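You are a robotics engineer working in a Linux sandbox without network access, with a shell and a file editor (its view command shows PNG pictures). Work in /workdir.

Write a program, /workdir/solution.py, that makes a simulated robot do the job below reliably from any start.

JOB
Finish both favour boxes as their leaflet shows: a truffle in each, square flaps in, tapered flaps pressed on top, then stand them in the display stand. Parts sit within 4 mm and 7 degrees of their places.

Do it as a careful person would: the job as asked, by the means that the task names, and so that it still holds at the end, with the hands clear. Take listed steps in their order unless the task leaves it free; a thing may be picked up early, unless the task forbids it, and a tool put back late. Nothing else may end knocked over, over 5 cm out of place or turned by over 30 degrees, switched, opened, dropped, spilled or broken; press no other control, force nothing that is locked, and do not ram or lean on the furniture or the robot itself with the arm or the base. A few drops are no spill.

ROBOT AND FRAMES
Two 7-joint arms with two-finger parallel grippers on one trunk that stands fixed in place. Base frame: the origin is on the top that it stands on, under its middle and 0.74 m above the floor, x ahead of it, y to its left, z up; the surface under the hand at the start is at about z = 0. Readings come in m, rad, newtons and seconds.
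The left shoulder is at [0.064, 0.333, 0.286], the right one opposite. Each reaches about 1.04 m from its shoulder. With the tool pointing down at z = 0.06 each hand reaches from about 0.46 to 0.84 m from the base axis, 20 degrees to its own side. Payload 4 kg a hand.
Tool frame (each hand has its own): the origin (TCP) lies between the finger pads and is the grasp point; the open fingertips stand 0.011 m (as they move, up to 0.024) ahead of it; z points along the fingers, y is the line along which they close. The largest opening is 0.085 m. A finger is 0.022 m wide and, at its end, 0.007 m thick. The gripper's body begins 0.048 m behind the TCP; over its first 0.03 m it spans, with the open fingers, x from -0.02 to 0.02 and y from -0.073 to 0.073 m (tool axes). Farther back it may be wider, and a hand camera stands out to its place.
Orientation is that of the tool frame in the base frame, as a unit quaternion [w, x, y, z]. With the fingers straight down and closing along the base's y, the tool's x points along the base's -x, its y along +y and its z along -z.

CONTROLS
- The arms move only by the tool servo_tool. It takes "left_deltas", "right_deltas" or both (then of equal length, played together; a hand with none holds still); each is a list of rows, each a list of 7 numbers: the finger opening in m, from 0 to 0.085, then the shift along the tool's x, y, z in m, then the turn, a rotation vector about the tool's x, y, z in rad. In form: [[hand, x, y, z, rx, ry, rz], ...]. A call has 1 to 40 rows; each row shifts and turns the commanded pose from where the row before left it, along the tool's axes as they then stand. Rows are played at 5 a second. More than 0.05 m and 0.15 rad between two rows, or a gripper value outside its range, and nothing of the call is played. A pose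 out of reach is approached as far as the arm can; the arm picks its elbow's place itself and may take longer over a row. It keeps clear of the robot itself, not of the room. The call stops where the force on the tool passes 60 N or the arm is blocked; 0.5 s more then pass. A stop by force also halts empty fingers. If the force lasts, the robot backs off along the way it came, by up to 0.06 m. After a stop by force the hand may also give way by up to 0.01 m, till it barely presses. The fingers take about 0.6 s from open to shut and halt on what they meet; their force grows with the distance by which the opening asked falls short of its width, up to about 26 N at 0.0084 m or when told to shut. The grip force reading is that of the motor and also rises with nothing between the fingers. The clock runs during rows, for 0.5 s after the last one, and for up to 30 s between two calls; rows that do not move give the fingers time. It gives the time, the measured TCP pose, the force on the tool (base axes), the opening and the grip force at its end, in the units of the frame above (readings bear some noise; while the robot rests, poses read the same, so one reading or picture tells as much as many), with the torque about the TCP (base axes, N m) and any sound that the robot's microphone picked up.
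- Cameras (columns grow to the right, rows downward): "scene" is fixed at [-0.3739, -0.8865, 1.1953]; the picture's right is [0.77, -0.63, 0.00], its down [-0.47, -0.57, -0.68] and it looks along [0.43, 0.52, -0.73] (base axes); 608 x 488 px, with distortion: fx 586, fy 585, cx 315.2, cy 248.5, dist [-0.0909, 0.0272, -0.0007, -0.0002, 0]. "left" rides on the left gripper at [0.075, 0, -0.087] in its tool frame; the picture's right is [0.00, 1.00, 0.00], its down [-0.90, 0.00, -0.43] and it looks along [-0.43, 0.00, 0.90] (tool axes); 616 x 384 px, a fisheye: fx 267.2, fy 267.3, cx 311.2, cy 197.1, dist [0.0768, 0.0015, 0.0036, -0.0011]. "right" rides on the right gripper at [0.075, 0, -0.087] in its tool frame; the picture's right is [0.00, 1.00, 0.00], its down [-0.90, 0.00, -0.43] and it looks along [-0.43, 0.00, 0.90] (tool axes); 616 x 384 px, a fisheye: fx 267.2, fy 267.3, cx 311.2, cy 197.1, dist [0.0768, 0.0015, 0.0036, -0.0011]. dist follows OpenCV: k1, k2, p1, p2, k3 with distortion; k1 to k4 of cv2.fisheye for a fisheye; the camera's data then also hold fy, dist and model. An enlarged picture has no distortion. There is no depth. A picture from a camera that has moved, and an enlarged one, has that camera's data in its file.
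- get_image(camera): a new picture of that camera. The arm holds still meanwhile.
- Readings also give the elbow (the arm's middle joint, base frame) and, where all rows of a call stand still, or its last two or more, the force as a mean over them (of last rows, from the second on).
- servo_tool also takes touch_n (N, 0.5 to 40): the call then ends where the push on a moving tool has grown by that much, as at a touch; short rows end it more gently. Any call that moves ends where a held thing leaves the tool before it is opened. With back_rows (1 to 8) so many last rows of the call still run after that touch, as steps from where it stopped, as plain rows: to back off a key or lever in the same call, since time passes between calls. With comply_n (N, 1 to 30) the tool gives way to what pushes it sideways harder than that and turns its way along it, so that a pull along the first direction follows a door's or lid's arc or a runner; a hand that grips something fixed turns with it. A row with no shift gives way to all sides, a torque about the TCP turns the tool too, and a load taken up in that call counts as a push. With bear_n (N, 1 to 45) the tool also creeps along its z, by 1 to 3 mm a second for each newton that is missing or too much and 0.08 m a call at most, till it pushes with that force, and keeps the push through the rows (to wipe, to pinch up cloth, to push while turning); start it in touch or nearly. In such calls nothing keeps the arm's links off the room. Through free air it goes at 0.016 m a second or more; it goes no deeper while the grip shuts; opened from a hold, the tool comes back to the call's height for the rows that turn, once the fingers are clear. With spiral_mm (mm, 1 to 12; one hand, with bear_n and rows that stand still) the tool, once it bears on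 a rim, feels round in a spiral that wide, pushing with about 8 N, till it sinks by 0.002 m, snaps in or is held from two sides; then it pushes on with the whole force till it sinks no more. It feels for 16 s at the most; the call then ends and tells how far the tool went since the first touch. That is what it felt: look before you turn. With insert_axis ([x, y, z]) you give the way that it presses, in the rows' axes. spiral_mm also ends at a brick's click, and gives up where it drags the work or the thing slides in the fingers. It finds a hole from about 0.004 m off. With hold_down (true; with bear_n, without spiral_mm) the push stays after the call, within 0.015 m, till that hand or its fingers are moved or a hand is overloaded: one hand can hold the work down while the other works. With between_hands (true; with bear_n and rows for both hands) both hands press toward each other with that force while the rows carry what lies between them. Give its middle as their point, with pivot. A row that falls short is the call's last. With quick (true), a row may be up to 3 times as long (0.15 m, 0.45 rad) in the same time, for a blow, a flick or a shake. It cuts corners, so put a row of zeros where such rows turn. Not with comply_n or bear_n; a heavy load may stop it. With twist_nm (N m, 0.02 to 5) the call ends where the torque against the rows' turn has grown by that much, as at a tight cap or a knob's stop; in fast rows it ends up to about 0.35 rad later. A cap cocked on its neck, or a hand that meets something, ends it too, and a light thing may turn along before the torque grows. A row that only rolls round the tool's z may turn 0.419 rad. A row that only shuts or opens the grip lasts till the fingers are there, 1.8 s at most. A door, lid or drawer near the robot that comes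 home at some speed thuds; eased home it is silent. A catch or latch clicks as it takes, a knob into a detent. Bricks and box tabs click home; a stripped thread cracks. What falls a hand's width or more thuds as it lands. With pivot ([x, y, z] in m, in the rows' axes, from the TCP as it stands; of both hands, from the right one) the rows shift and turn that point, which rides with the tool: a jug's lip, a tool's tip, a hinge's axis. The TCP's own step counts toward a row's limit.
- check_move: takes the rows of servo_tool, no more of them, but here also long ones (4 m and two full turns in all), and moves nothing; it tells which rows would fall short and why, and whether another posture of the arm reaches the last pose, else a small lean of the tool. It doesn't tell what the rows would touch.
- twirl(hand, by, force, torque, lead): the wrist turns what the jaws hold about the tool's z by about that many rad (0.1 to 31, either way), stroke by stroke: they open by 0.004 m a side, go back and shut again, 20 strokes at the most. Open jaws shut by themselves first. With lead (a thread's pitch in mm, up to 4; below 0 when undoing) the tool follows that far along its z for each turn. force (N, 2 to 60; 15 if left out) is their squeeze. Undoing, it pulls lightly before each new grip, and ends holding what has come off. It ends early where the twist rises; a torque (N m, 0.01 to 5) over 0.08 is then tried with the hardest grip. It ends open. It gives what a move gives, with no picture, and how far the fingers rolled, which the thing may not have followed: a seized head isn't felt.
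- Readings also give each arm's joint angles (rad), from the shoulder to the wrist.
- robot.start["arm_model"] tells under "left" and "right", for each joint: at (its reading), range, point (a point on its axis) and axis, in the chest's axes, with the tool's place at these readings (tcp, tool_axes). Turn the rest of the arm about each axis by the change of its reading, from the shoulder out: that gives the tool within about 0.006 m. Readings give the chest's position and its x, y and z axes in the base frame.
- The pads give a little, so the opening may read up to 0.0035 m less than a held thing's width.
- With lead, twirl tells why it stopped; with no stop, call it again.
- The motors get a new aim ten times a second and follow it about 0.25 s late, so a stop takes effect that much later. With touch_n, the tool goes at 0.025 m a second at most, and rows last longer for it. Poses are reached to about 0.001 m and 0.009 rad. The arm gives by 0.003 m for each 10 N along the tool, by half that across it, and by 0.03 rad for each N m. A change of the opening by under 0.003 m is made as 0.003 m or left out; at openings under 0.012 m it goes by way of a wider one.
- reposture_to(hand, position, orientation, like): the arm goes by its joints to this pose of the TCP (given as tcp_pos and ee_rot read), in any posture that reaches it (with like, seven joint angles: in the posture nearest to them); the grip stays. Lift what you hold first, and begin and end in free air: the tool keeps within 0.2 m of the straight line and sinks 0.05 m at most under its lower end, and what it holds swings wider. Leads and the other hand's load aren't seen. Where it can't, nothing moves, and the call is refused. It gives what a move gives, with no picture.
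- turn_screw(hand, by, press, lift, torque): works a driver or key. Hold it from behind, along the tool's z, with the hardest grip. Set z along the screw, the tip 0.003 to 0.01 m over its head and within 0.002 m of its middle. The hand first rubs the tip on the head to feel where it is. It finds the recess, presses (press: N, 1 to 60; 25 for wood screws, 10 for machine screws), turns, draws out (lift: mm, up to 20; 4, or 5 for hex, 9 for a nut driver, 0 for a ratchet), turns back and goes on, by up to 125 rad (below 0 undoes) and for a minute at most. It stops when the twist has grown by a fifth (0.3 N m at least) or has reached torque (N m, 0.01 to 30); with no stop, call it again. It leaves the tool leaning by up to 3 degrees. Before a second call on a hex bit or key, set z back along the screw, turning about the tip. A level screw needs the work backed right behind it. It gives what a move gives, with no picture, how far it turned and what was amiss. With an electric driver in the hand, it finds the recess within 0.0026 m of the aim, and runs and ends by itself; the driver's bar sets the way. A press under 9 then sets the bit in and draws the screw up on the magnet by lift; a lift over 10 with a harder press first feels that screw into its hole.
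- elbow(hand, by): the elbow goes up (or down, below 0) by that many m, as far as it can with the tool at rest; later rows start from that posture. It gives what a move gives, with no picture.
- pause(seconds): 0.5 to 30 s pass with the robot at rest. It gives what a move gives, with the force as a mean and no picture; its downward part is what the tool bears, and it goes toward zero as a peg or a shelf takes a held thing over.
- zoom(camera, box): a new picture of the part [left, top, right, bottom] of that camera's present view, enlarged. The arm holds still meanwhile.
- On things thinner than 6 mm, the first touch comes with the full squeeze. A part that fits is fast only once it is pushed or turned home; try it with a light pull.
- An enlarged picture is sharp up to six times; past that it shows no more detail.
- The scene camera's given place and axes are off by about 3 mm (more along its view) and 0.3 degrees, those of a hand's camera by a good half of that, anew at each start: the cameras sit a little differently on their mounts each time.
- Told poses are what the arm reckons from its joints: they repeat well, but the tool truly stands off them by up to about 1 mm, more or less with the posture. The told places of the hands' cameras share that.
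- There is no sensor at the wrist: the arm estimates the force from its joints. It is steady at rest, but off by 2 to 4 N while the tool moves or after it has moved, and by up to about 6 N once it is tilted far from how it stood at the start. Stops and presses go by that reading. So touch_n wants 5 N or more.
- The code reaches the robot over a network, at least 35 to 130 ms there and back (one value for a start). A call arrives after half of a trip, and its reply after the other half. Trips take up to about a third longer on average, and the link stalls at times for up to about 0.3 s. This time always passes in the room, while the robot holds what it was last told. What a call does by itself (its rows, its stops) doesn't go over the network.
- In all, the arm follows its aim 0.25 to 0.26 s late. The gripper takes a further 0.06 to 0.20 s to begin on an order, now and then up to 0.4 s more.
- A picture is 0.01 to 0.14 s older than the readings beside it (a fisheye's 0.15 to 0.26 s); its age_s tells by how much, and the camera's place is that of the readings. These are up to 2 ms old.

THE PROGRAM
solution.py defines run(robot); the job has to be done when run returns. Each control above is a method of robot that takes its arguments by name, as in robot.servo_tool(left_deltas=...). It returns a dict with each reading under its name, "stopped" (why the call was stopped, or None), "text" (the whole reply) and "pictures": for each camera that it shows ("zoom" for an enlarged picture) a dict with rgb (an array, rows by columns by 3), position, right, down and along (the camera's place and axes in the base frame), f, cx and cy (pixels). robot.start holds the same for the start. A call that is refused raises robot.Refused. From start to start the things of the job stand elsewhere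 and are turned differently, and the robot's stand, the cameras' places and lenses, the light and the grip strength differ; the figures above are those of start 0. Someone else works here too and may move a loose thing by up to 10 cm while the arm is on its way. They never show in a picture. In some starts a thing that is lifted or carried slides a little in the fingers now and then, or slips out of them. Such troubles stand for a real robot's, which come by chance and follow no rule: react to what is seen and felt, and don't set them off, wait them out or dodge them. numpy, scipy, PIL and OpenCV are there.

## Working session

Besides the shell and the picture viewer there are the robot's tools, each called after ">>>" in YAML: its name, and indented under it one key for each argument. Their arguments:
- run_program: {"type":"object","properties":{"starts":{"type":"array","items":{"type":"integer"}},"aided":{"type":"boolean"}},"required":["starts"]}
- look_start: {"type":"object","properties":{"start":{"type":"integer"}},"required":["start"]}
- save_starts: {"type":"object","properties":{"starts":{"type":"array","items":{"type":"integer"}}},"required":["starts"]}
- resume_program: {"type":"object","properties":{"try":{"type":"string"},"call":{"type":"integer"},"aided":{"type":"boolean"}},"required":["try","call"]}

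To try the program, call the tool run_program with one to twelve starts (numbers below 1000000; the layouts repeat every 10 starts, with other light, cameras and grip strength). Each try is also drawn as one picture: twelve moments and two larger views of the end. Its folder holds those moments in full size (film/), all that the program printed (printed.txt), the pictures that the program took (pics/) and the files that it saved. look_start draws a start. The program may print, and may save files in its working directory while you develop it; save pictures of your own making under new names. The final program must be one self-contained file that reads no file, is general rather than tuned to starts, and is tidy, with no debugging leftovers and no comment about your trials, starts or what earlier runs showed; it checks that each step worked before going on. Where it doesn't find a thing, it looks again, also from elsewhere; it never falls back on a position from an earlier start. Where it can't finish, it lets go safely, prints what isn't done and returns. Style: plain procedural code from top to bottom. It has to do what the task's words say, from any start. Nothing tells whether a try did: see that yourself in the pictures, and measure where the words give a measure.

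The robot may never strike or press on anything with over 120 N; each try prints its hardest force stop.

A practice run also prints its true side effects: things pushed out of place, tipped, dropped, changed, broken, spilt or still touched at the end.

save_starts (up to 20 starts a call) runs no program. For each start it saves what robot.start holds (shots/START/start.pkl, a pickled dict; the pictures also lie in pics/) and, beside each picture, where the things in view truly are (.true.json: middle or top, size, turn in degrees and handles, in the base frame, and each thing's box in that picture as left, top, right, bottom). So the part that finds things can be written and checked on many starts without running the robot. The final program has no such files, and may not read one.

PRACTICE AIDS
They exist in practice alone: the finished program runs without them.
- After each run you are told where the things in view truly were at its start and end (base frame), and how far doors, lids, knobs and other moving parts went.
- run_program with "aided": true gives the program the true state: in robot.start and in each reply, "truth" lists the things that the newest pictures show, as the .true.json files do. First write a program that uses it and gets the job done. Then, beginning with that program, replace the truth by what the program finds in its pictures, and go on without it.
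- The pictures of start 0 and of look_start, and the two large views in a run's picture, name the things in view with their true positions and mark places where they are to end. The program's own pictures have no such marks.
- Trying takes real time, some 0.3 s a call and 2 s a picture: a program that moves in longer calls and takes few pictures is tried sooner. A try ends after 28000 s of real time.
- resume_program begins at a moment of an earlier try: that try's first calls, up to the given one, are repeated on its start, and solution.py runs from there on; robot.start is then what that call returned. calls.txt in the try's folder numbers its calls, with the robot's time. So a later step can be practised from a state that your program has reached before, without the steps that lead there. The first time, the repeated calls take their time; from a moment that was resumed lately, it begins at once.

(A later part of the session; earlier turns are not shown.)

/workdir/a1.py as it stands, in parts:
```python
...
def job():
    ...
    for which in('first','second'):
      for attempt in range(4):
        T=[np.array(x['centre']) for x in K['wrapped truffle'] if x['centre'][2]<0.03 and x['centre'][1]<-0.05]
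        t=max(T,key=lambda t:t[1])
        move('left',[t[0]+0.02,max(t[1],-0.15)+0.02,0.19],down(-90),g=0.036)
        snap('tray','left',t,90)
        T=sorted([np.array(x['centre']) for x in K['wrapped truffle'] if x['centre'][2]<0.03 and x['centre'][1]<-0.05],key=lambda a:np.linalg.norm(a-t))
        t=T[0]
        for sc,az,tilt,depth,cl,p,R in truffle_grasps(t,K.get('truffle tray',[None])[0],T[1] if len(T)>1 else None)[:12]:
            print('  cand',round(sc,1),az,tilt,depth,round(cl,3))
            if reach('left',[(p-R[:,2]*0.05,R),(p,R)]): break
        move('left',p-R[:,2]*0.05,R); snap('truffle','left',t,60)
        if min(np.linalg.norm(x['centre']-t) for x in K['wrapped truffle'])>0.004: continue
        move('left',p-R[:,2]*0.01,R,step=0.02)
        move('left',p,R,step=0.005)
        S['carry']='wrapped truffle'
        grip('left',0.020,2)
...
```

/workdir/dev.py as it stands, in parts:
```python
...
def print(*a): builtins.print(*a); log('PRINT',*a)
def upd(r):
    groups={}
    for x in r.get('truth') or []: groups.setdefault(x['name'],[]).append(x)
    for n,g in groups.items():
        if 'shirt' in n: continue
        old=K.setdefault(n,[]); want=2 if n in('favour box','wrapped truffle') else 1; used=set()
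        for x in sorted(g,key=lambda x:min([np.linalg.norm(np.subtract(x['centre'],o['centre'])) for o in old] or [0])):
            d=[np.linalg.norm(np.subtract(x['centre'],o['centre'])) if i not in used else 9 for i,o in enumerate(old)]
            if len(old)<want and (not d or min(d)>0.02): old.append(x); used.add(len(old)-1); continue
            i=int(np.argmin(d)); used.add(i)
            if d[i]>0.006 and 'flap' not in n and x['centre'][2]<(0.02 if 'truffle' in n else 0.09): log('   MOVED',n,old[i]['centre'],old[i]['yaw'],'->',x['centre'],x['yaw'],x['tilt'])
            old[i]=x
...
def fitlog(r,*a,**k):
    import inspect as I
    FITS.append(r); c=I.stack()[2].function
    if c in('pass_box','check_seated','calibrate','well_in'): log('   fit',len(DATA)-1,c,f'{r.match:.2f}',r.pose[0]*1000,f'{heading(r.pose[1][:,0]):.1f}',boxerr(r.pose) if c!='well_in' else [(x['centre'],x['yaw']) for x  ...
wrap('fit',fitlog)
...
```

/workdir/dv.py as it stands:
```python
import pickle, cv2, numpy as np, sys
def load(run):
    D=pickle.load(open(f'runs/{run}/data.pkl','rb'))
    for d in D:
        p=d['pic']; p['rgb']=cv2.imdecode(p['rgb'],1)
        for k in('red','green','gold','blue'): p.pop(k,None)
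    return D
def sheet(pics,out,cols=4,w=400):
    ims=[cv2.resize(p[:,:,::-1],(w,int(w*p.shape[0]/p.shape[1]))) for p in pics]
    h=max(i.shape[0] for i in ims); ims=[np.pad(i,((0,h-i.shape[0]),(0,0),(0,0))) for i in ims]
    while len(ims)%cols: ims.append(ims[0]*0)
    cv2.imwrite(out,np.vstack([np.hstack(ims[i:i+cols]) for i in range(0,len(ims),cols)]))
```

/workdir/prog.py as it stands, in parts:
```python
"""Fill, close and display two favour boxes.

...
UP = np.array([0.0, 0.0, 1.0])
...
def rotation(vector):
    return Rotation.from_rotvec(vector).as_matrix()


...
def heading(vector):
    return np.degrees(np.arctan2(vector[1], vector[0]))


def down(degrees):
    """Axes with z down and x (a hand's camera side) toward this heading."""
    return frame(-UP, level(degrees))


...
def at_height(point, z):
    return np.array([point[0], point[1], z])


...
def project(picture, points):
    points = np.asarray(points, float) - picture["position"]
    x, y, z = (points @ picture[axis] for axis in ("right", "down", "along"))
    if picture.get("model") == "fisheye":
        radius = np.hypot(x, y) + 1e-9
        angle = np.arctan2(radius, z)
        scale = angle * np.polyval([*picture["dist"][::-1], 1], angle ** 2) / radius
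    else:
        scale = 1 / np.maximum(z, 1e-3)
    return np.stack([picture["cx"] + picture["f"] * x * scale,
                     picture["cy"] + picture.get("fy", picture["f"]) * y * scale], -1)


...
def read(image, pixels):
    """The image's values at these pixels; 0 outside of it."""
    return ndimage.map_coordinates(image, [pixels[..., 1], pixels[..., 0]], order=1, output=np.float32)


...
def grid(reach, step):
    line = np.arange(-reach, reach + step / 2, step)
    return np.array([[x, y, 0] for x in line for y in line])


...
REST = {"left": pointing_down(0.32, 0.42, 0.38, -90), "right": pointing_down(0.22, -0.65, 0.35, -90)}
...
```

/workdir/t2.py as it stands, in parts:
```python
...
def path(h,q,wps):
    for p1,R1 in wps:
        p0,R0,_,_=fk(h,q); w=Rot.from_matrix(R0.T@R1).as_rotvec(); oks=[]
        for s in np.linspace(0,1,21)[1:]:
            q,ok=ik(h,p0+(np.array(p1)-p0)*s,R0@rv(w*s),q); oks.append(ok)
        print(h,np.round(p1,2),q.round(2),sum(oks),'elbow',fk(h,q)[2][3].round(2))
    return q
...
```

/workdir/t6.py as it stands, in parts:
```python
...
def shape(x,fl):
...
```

View /workdir/v.png

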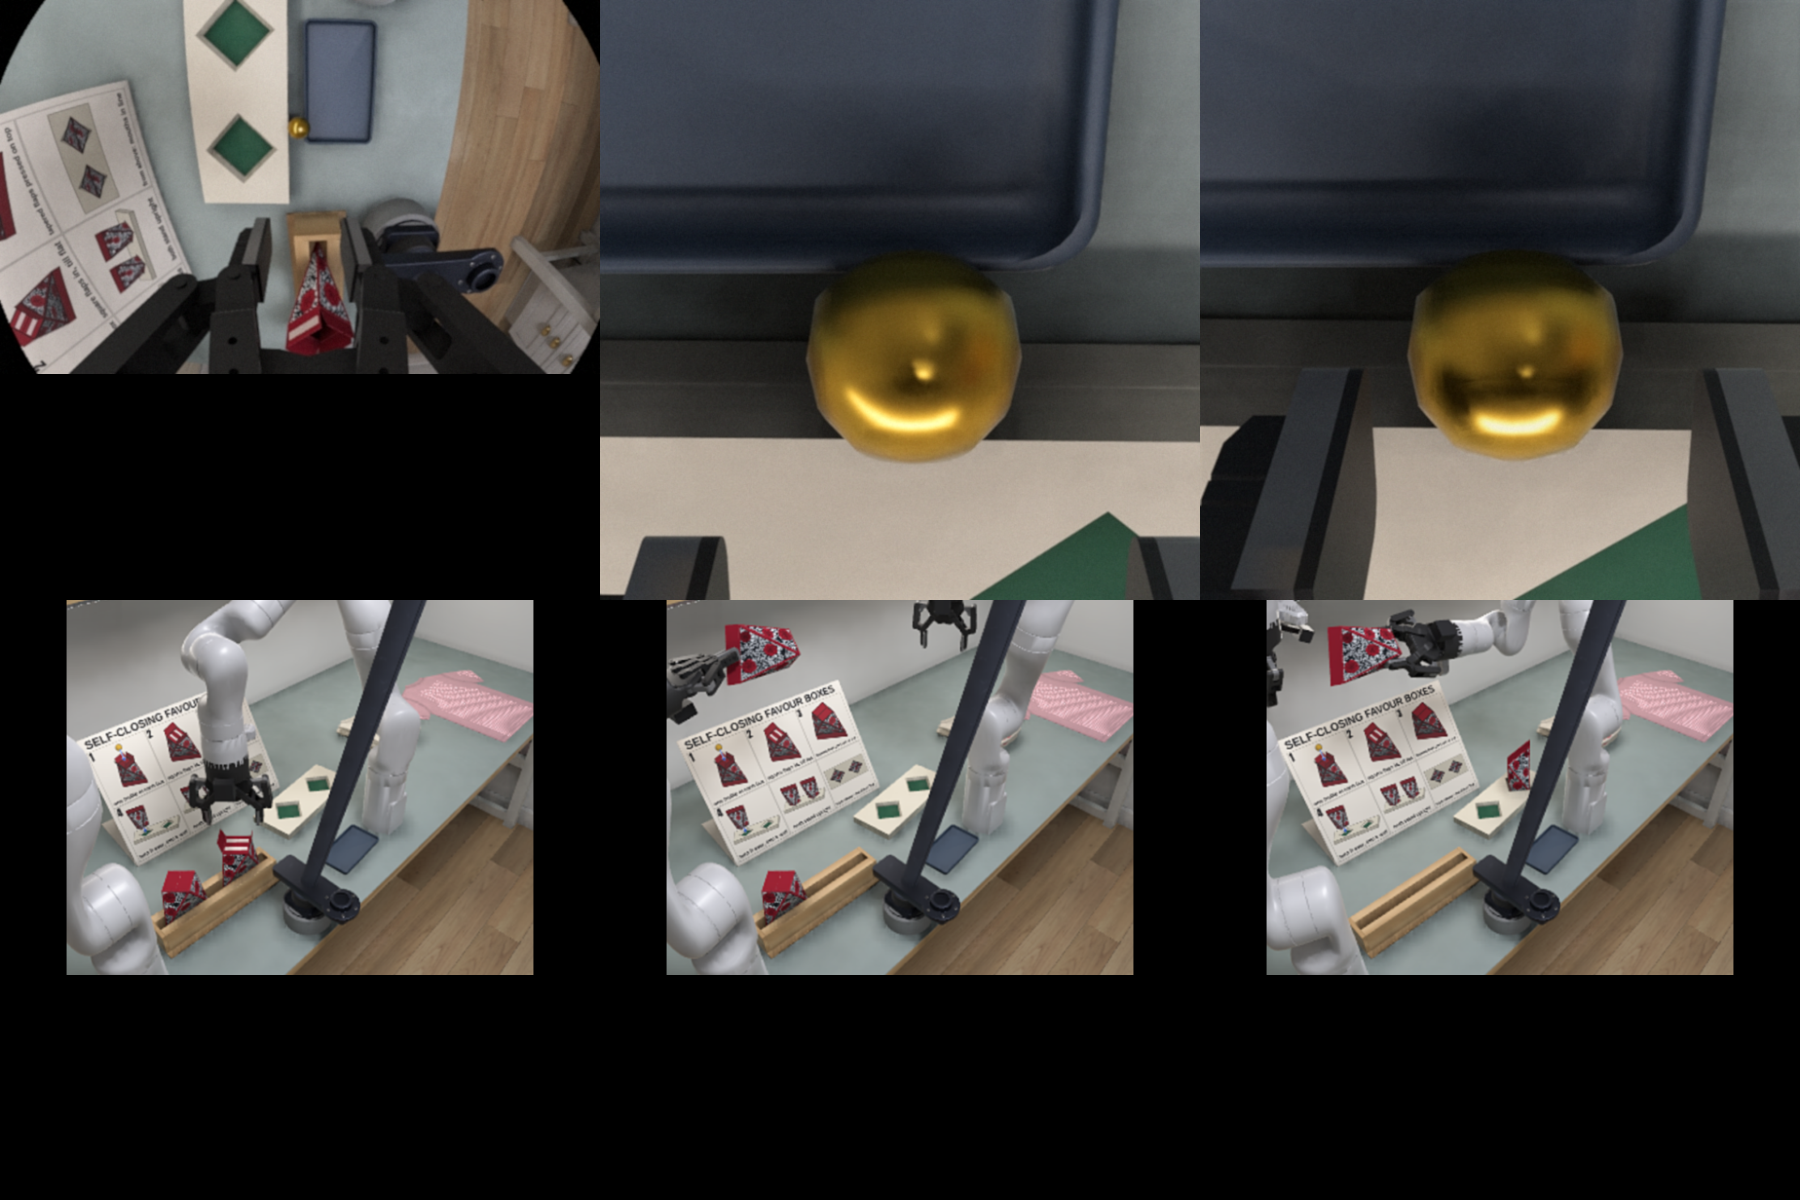

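```bash
cd /workdir; python3 -c "
from dv import *
sheet([cv2.imread(f'shots/{s}/pics/000_scene.png')[:,:,::-1] for s in (1,2,3,4,5,6,7,8,9)],'v.png',3,520)
for s in range(20):
    S=pickle.load(open(f'shots/{s}/start.pkl','rb'))
    print(s,*[(np.round(S[h+'_tcp_pos'],2).tolist(),np.round(S[h+'_joint angles'],1).tolist()) for h in('left','right')])
print(S['arm_model']['left'])
"
```

```text
0 ([0.37, -0.08, 0.35], [0.9, 0.5, 0.0, 1.1, -0.0, 1.6, 2.2]) ([0.42, -0.61, 0.28], [-0.5, 0.4, 0.3, 1.5, -0.1, 1.3, -2.4])
1 ([0.38, -0.01, 0.32], [0.8, 0.4, 0.0, 1.4, -0.0, 1.4, 2.3]) ([0.4, -0.47, 0.35], [0.5, 0.2, 1.1, 1.6, -0.2, 1.5, -2.5])
2 ([0.38, -0.03, 0.31], [0.8, 0.4, -0.0, 1.3, 0.0, 1.4, 2.3]) ([0.38, -0.39, 0.31], [-2.3, -0.7, -1.2, 1.8, -0.7, 1.7, -2.0])
3 ([0.37, -0.06, 0.25], [1.0, 0.5, 0.2, 1.4, -0.1, 1.3, 2.3]) ([0.4, -0.53, 0.33], [-0.2, 0.2, 0.5, 1.6, -0.1, 1.4, -2.5])
4 ([0.38, -0.02, 0.29], [1.0, 0.4, 0.2, 1.4, -0.1, 1.3, 2.4]) ([0.39, -0.46, 0.34], [0.2, 0.1, 0.6, 1.6, -0.1, 1.4, -2.7])
5 ([0.38, -0.0, 0.34], [0.8, 0.3, 0.1, 1.3, -0.0, 1.5, 2.4]) ([0.36, -0.46, 0.34], [-0.1, 0.0, 0.4, 1.7, -0.0, 1.4, -2.7])
6 ([0.38, -0.02, 0.29], [1.0, 0.4, 0.2, 1.4, -0.1, 1.4, 2.4]) ([0.42, -0.55, 0.3], [-0.1, 0.3, 0.6, 1.6, -0.2, 1.3, -2.4])
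7 ([0.37, -0.07, 0.35], [0.9, 0.5, 0.0, 1.1, -0.0, 1.6, 2.2]) ([0.4, -0.6, 0.35], [-0.4, 0.3, 0.4, 1.4, -0.1, 1.5, -2.3])
8 ([0.37, -0.05, 0.25], [0.8, 0.5, -0.1, 1.4, 0.1, 1.2, 2.2]) ([0.39, -0.49, 0.31], [0.1, 0.2, 0.6, 1.7, -0.1, 1.3, -2.6])
9 ([0.38, -0.03, 0.24], [0.7, 0.5, -0.2, 1.5, 0.1, 1.2, 2.2]) ([0.39, -0.53, 0.3], [-0.1, 0.2, 0.5, 1.7, -0.1, 1.3, -2.5])
10 ([0.37, -0.04, 0.25], [0.7, 0.5, -0.2, 1.4, 0.1, 1.2, 2.2]) ([0.37, -0.4, 0.32], [-2.3, -0.7, -1.2, 1.8, -0.6, 1.7, -2.0])
11 ([0.38, 0.02, 0.32], [0.6, 0.3, -0.3, 1.4, 0.1, 1.4, 2.3]) ([0.4, -0.42, 0.3], [0.9, 0.4, 1.6, 1.8, -0.4, 1.4, -2.4])
12 ([0.37, -0.06, 0.31], [0.9, 0.5, 0.0, 1.2, -0.0, 1.4, 2.3]) ([0.41, -0.53, 0.28], [-0.0, 0.3, 0.6, 1.7, -0.2, 1.2, -2.4])
13 ([0.37, -0.06, 0.32], [0.9, 0.5, 0.0, 1.2, -0.0, 1.4, 2.3]) ([0.41, -0.57, 0.32], [-0.3, 0.3, 0.4, 1.5, -0.1, 1.4, -2.4])
14 ([0.37, -0.05, 0.31], [1.0, 0.5, 0.1, 1.3, -0.1, 1.4, 2.3]) ([0.41, -0.46, 0.31], [0.4, 0.2, 0.9, 1.7, -0.2, 1.3, -2.6])
15 ([0.37, -0.03, 0.31], [0.9, 0.4, -0.0, 1.3, 0.0, 1.4, 2.3]) ([0.42, -0.47, 0.28], [0.3, 0.3, 0.9, 1.7, -0.2, 1.2, -2.5])
16 ([0.37, -0.04, 0.29], [1.0, 0.4, 0.2, 1.4, -0.1, 1.4, 2.3]) ([0.33, -0.48, 0.25], [-0.1, 0.1, 0.4, 2.0, -0.0, 1.1, -2.6])
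17 ([0.38, -0.01, 0.32], [0.8, 0.4, 0.0, 1.4, -0.0, 1.4, 2.3]) ([0.38, -0.49, 0.35], [-0.0, 0.1, 0.5, 1.6, -0.0, 1.4, -2.6])
18 ([0.37, -0.04, 0.27], [1.0, 0.5, 0.2, 1.4, -0.1, 1.3, 2.3]) ([0.4, -0.48, 0.26], [0.1, 0.2, 0.7, 1.8, -0.2, 1.1, -2.5])
19 ([0.37, -0.07, 0.32], [0.9, 0.5, 0.0, 1.2, -0.0, 1.5, 2.3]) ([0.39, -0.56, 0.27], [-0.3, 0.3, 0.4, 1.7, -0.1, 1.2, -2.4])
{'at': [0.92869, 0.46897, 0.04154, 1.19258, -0.01885, 1.48039, 2.25165], 'range': [[-3.05433, 3.05433], [-2.19911, 2.19911], [-3.05433, 3.05433], [0.03491, 2.53073], [-3.05433, 3.05433], [-2.04204, 2.04204], [-3.05433, 3.05433]], 'point': [[0.06, 0.33, -0.1283], [0.0643, 0.3332, 0.0], [0.1263, 0.2609, 0.1877], [0.1783, 0.1808, 0.3753], [0.304, 0.0155, 0.3564], [0.3703, -0.0666, 0.3468], [0.3702, -0.0668, 0.1794]], 'axis': [[0.0, 0.0, -1.0], [0.8008, 0.5989, 0.0], [0.2707, -0.3619, 0.8921], [0.778, 0.628, 0.0187], [0.6269, -0.7739, -0.0901], [0.7771, 0.6294, 0.0], [0.0001, -0.0001, -1.0]], 'slides': [False, False, False, False, False, False, False], 'tcp': [0.3702, -0.0668, 0.0373], 'tool_axes': [[-1.0, 0.0001, -0.0001], [0.0001, 1.0, -0.0001], [0.0001, -0.0001, -1.0]]}
```

View /workdir/v.png

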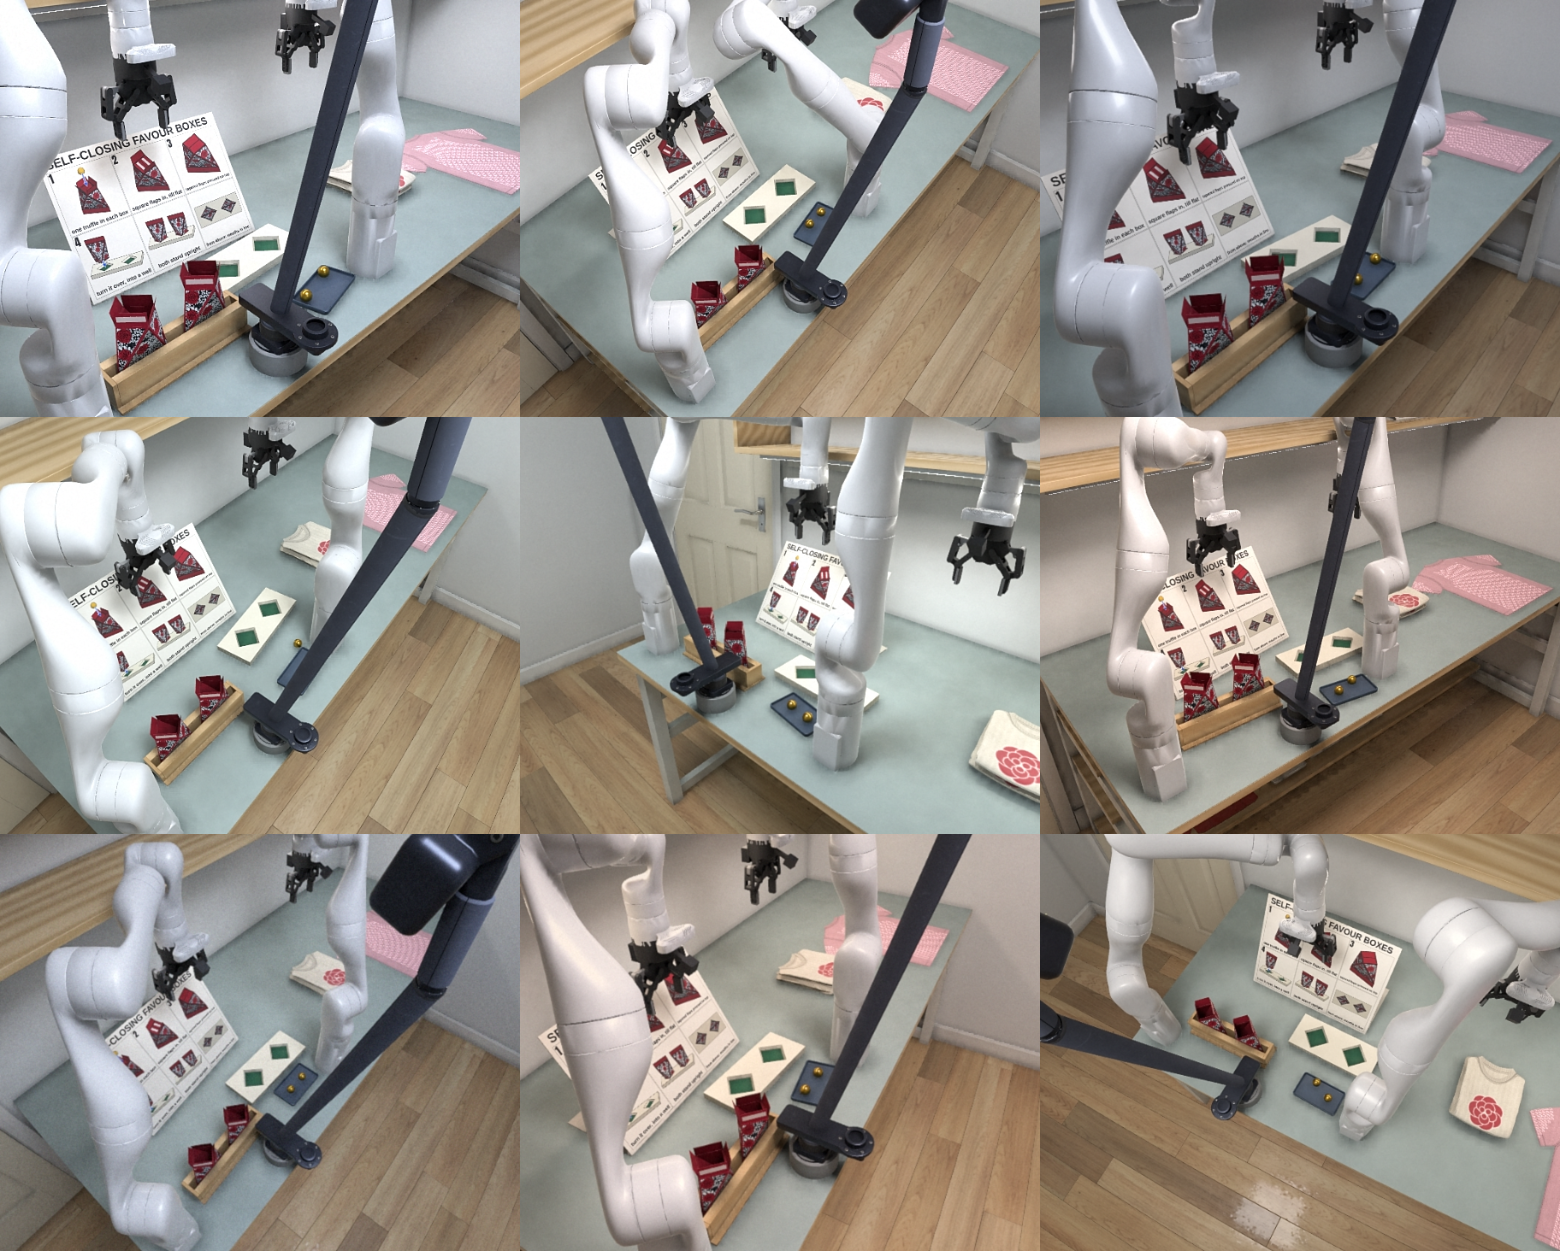

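```bash
cd /workdir
python3 - <<'E'
from dv import *
from prog import *
import glob
D=load('014_start37')
for n in ('box cradle','truffle tray','display stand'):
    print(D[-1]['K'].get(n))
# gold fraction in boxes
vals=[]
for run in sorted(glob.glob('runs/01[34]_*')):
    D=load(run[5:])
    for d in D:
        if d['tag']=='inspect' and d['hand']=='left':
            p=d['pic']; pos,ax,_=p['hand']
            if abs(heading(ax[:,0])+170)>5: continue
            b=min(d['K']['favour box'],key=lambda b:np.linalg.norm(np.array(b['centre'])[:2]-p['position'][:2]))
            pose=(at_height(b['centre'],0.1305),down(b['yaw']))
            pixels = project(p, pose[0] + grid(0.02, 0.0005) @ (pose[1] @ rotation(UP * np.pi / 4)).T)
            red, green, blue = (read(c, pixels) for c in cv2.split(p["rgb"]))
            v=((green > 1.5 * blue + 15) & (red > green)).mean()
            inside=any(np.linalg.norm(np.subtract(t['centre'],b['centre']))<0.03 for t in d['K']['wrapped truffle'])
            vals.append((inside,v,run[5:],d['n']))
for k in (False,True):
    v=sorted((x[1:] for x in vals if x[0]==k)); print(k,len(v),v[:4],v[-4:])
E
```

```text
[{'name': 'box cradle', 'centre': [0.109, 0.108, 0.029], 'size': [0.276, 0.08, 0.058], 'yaw': -87.0, 'tilt': 0, 'foot_top_z': [0.0, 0.058]}]
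[{'name': 'truffle tray', 'centre': [0.094, -0.196, 0.006], 'size': [0.14, 0.08, 0.012], 'yaw': -90.0, 'tilt': 0, 'foot_top_z': [0.0, 0.012]}]
[{'name': 'display stand', 'centre': [0.206, -0.187, 0.011], 'size': [0.27, 0.11, 0.021], 'yaw': -90.0, 'tilt': 0, 'foot_top_z': [0.0, 0.021]}]
False 72 [(np.float64(0.0), '013_start20', 12), (np.float64(0.0), '013_start20', 14), (np.float64(0.0), '013_start20', 36), (np.float64(0.0), '013_start21', 12)] [(np.float64(0.0), '014_start38', 57), (np.float64(0.0), '014_start39', 14), (np.float64(0.0), '014_start39', 17), (np.float64(0.0), '014_start39', 43)]
True 40 [(np.float64(0.01127876848041457), '013_start29', 72), (np.float64(0.02895900015241579), '013_start26', 34), (np.float64(0.03078798963572626), '014_start25', 40), (np.float64(0.03139765279682975), '014_start32', 67)] [(np.float64(0.04328608443834781), '014_start34', 40), (np.float64(0.04862063709800335), '013_start29', 34), (np.float64(0.05044962658131382), '014_start39', 40), (np.float64(0.05715592135345222), '013_start20', 34)]
```

```bash
cd /workdir; python3 - <<'E'
from dv import *
from prog import *
ims=[]
for run,n in (('013_start29',72),('013_start26',34),('013_start20',34),('013_start20',14)):
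    d=[d for d in load(run) if d['n']==n][0]; im=d['pic']['rgb']; ims.append(im)
    print(run,[t['centre'] for t in d['K']['wrapped truffle']],[t['centre'] for t in d['K']['favour box']])
ims+= [(255*(i/255.)**0.45).astype(np.uint8) for i in ims]
sheet(ims,'v.png',4,400)
E
```

```text
013_start29 [[0.13, 0.192, 0.072], [0.129, 0.059, 0.07]] [[0.129, 0.186, 0.07], [0.13, 0.056, 0.07]]
013_start26 [[0.152, 0.178, 0.072], [0.057, -0.224, 0.015]] [[0.152, 0.177, 0.07], [0.144, 0.047, 0.07]]
013_start20 [[0.111, 0.181, 0.072], [0.041, -0.249, 0.015]] [[0.11, 0.181, 0.07], [0.116, 0.051, 0.07]]
013_start20 [[0.079, -0.161, 0.015], [0.041, -0.249, 0.015]] [[0.11, 0.181, 0.07], [0.116, 0.051, 0.07]]
```

View /workdir/v.png

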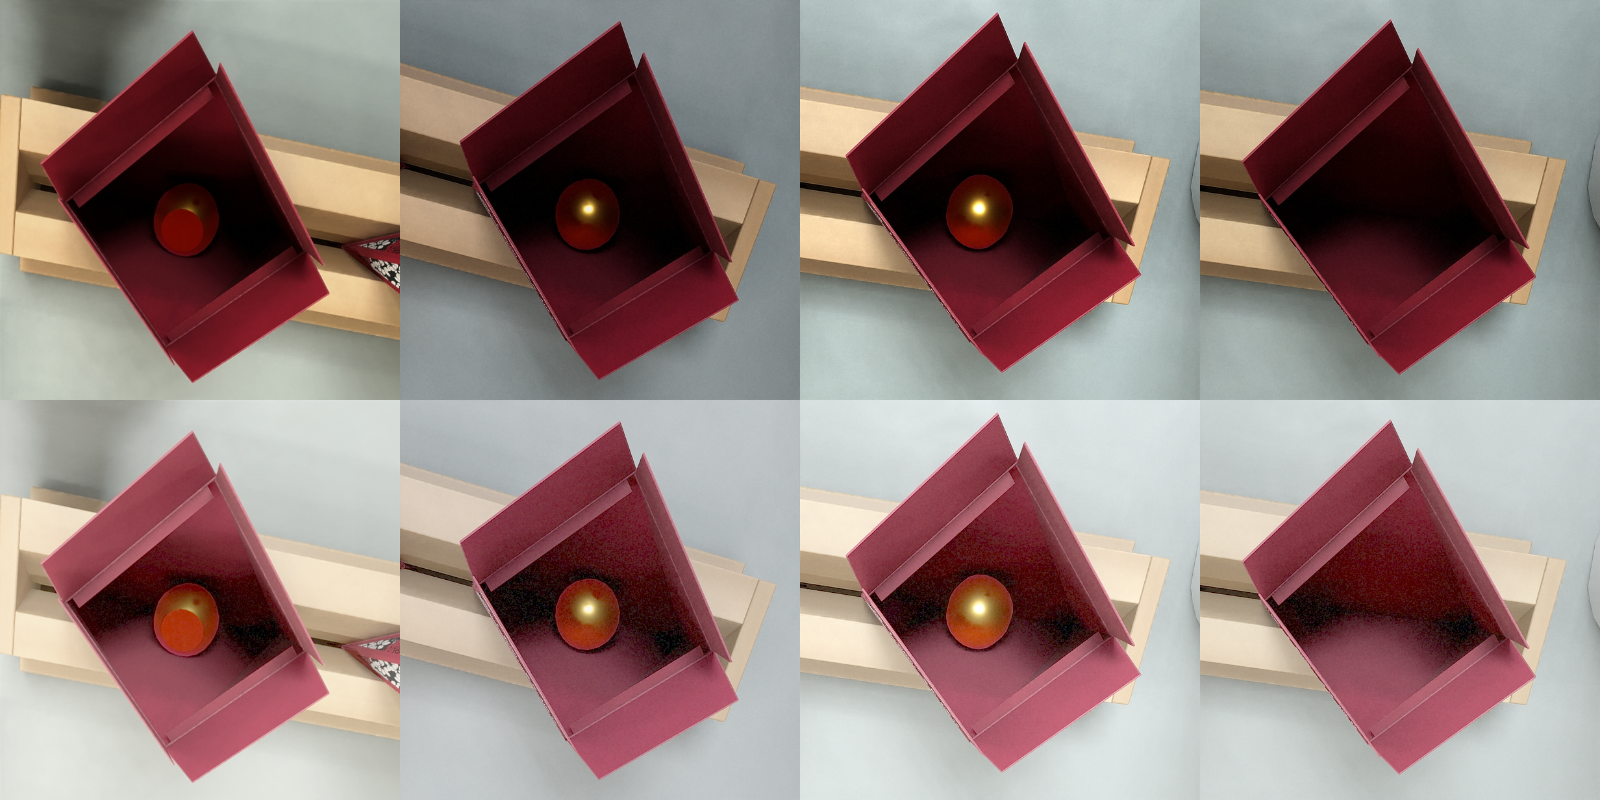

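```bash
cd /workdir; cat > t8.py <<'E'
from dv import *
from prog import *
import glob,os
if not os.path.exists('inside.pkl'):
    out=[]
    for run in sorted(glob.glob('runs/01[34]_*')):
        for d in load(run[5:]):
            if d['tag']=='inspect' and d['hand']=='left':
                p=d['pic']; pos,ax,_=p['hand']
                if abs(heading(ax[:,0])+170)>5: continue
                b=min(d['K']['favour box'],key=lambda b:np.linalg.norm(np.array(b['centre'])[:2]-p['position'][:2]))
                inside=any(np.linalg.norm(np.subtract(t['centre'],b['centre']))<0.03 for t in d['K']['wrapped truffle'])
                out.append((inside,run[5:],d['n'],p,(at_height(b['centre'],0.1305),down(b['yaw']))))
    pickle.dump(out,open('inside.pkl','wb'))
out=pickle.load(open('inside.pkl','rb'))
print(out[0][3]['rgb'].shape)
C=[]
for inside,run,n,p,pose in out:
    pixels = project(p, pose[0] + grid(0.02, 0.0005) @ (pose[1] @ rotation(UP * np.pi / 4)).T)
    im=cv2.GaussianBlur(p['rgb'].astype(np.float32),(0,0),3)
    C.append([read(c, pixels) for c in cv2.split(im)])
for name,f in {'g-b>3':lambda r,g,b:(g-b>3)&(r>g),'g-b>5':lambda r,g,b:(g-b>5)&(r>g),'g-b>2':lambda r,g,b:(g-b>2)&(r>g),
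   'b<r/12-2':lambda r,g,b:(b<r/12-2),'b<(r-45)/8':lambda r,g,b:(b<(r-45)/8),'mix':lambda r,g,b:(g-2*b+r/10>8),'mix2':lambda r,g,b:(g-1.5*b+r/16>7),'mix3':lambda r,g,b:(g-1.5*b+r/16>10)}.items():
    v=np.array([f(*c).mean() for c in C]); ins=np.array([o[0] for o in out])
    print(name,'empty max',np.sort(v[~ins])[-3:].round(4),'full min',np.sort(v[ins])[:4].round(4),'flat',[round(x,4) for x,o in zip(v,out) if o[1:3]==('013_start29',72)])
o=[o for o in out if o[1:3]==('013_start29',72)][0]; im=cv2.GaussianBlur(o[3]['rgb'].astype(np.float32),(0,0),3); s=im.shape[0]/400
for u,v in((180,230),(195,205),(165,205),(185,275),(190,160),(220,140)): print(u,v,im[int(v*s),int(u*s)].round())
E
python3 t8.py
```

```text
(616, 616, 3)
g-b>3 empty max [0. 0. 0.] full min [0.093  0.0959 0.0998 0.1023] flat [np.float64(0.1232)]
g-b>5 empty max [0. 0. 0.] full min [0.0701 0.0709 0.0715 0.0729] flat [np.float64(0.1021)]
g-b>2 empty max [0. 0. 0.] full min [0.1085 0.1134 0.1183 0.1189] flat [np.float64(0.1315)]
b<r/12-2 empty max [0. 0. 0.] full min [0.0631 0.0741 0.0756 0.077 ] flat [np.float64(0.1294)]
b<(r-45)/8 empty max [0. 0. 0.] full min [0.0351 0.0376 0.038  0.0381] flat [np.float64(0.0922)]
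mix empty max [0. 0. 0.] full min [0.0815 0.0838 0.0864 0.0875] flat [np.float64(0.1168)]
mix2 empty max [0. 0. 0.] full min [0.0812 0.0817 0.0837 0.0852] flat [np.float64(0.1137)]
mix3 empty max [0. 0. 0.] full min [0.0576 0.0581 0.0587 0.0588] flat [np.float64(0.0881)]
180 230 [111.   8.   1.]
195 205 [58. 22.  3.]
165 205 [57.  6.  1.]
185 275 [74. 18. 25.]
190 160 [27.  1.  2.]
220 140 [56.  6. 10.]
```

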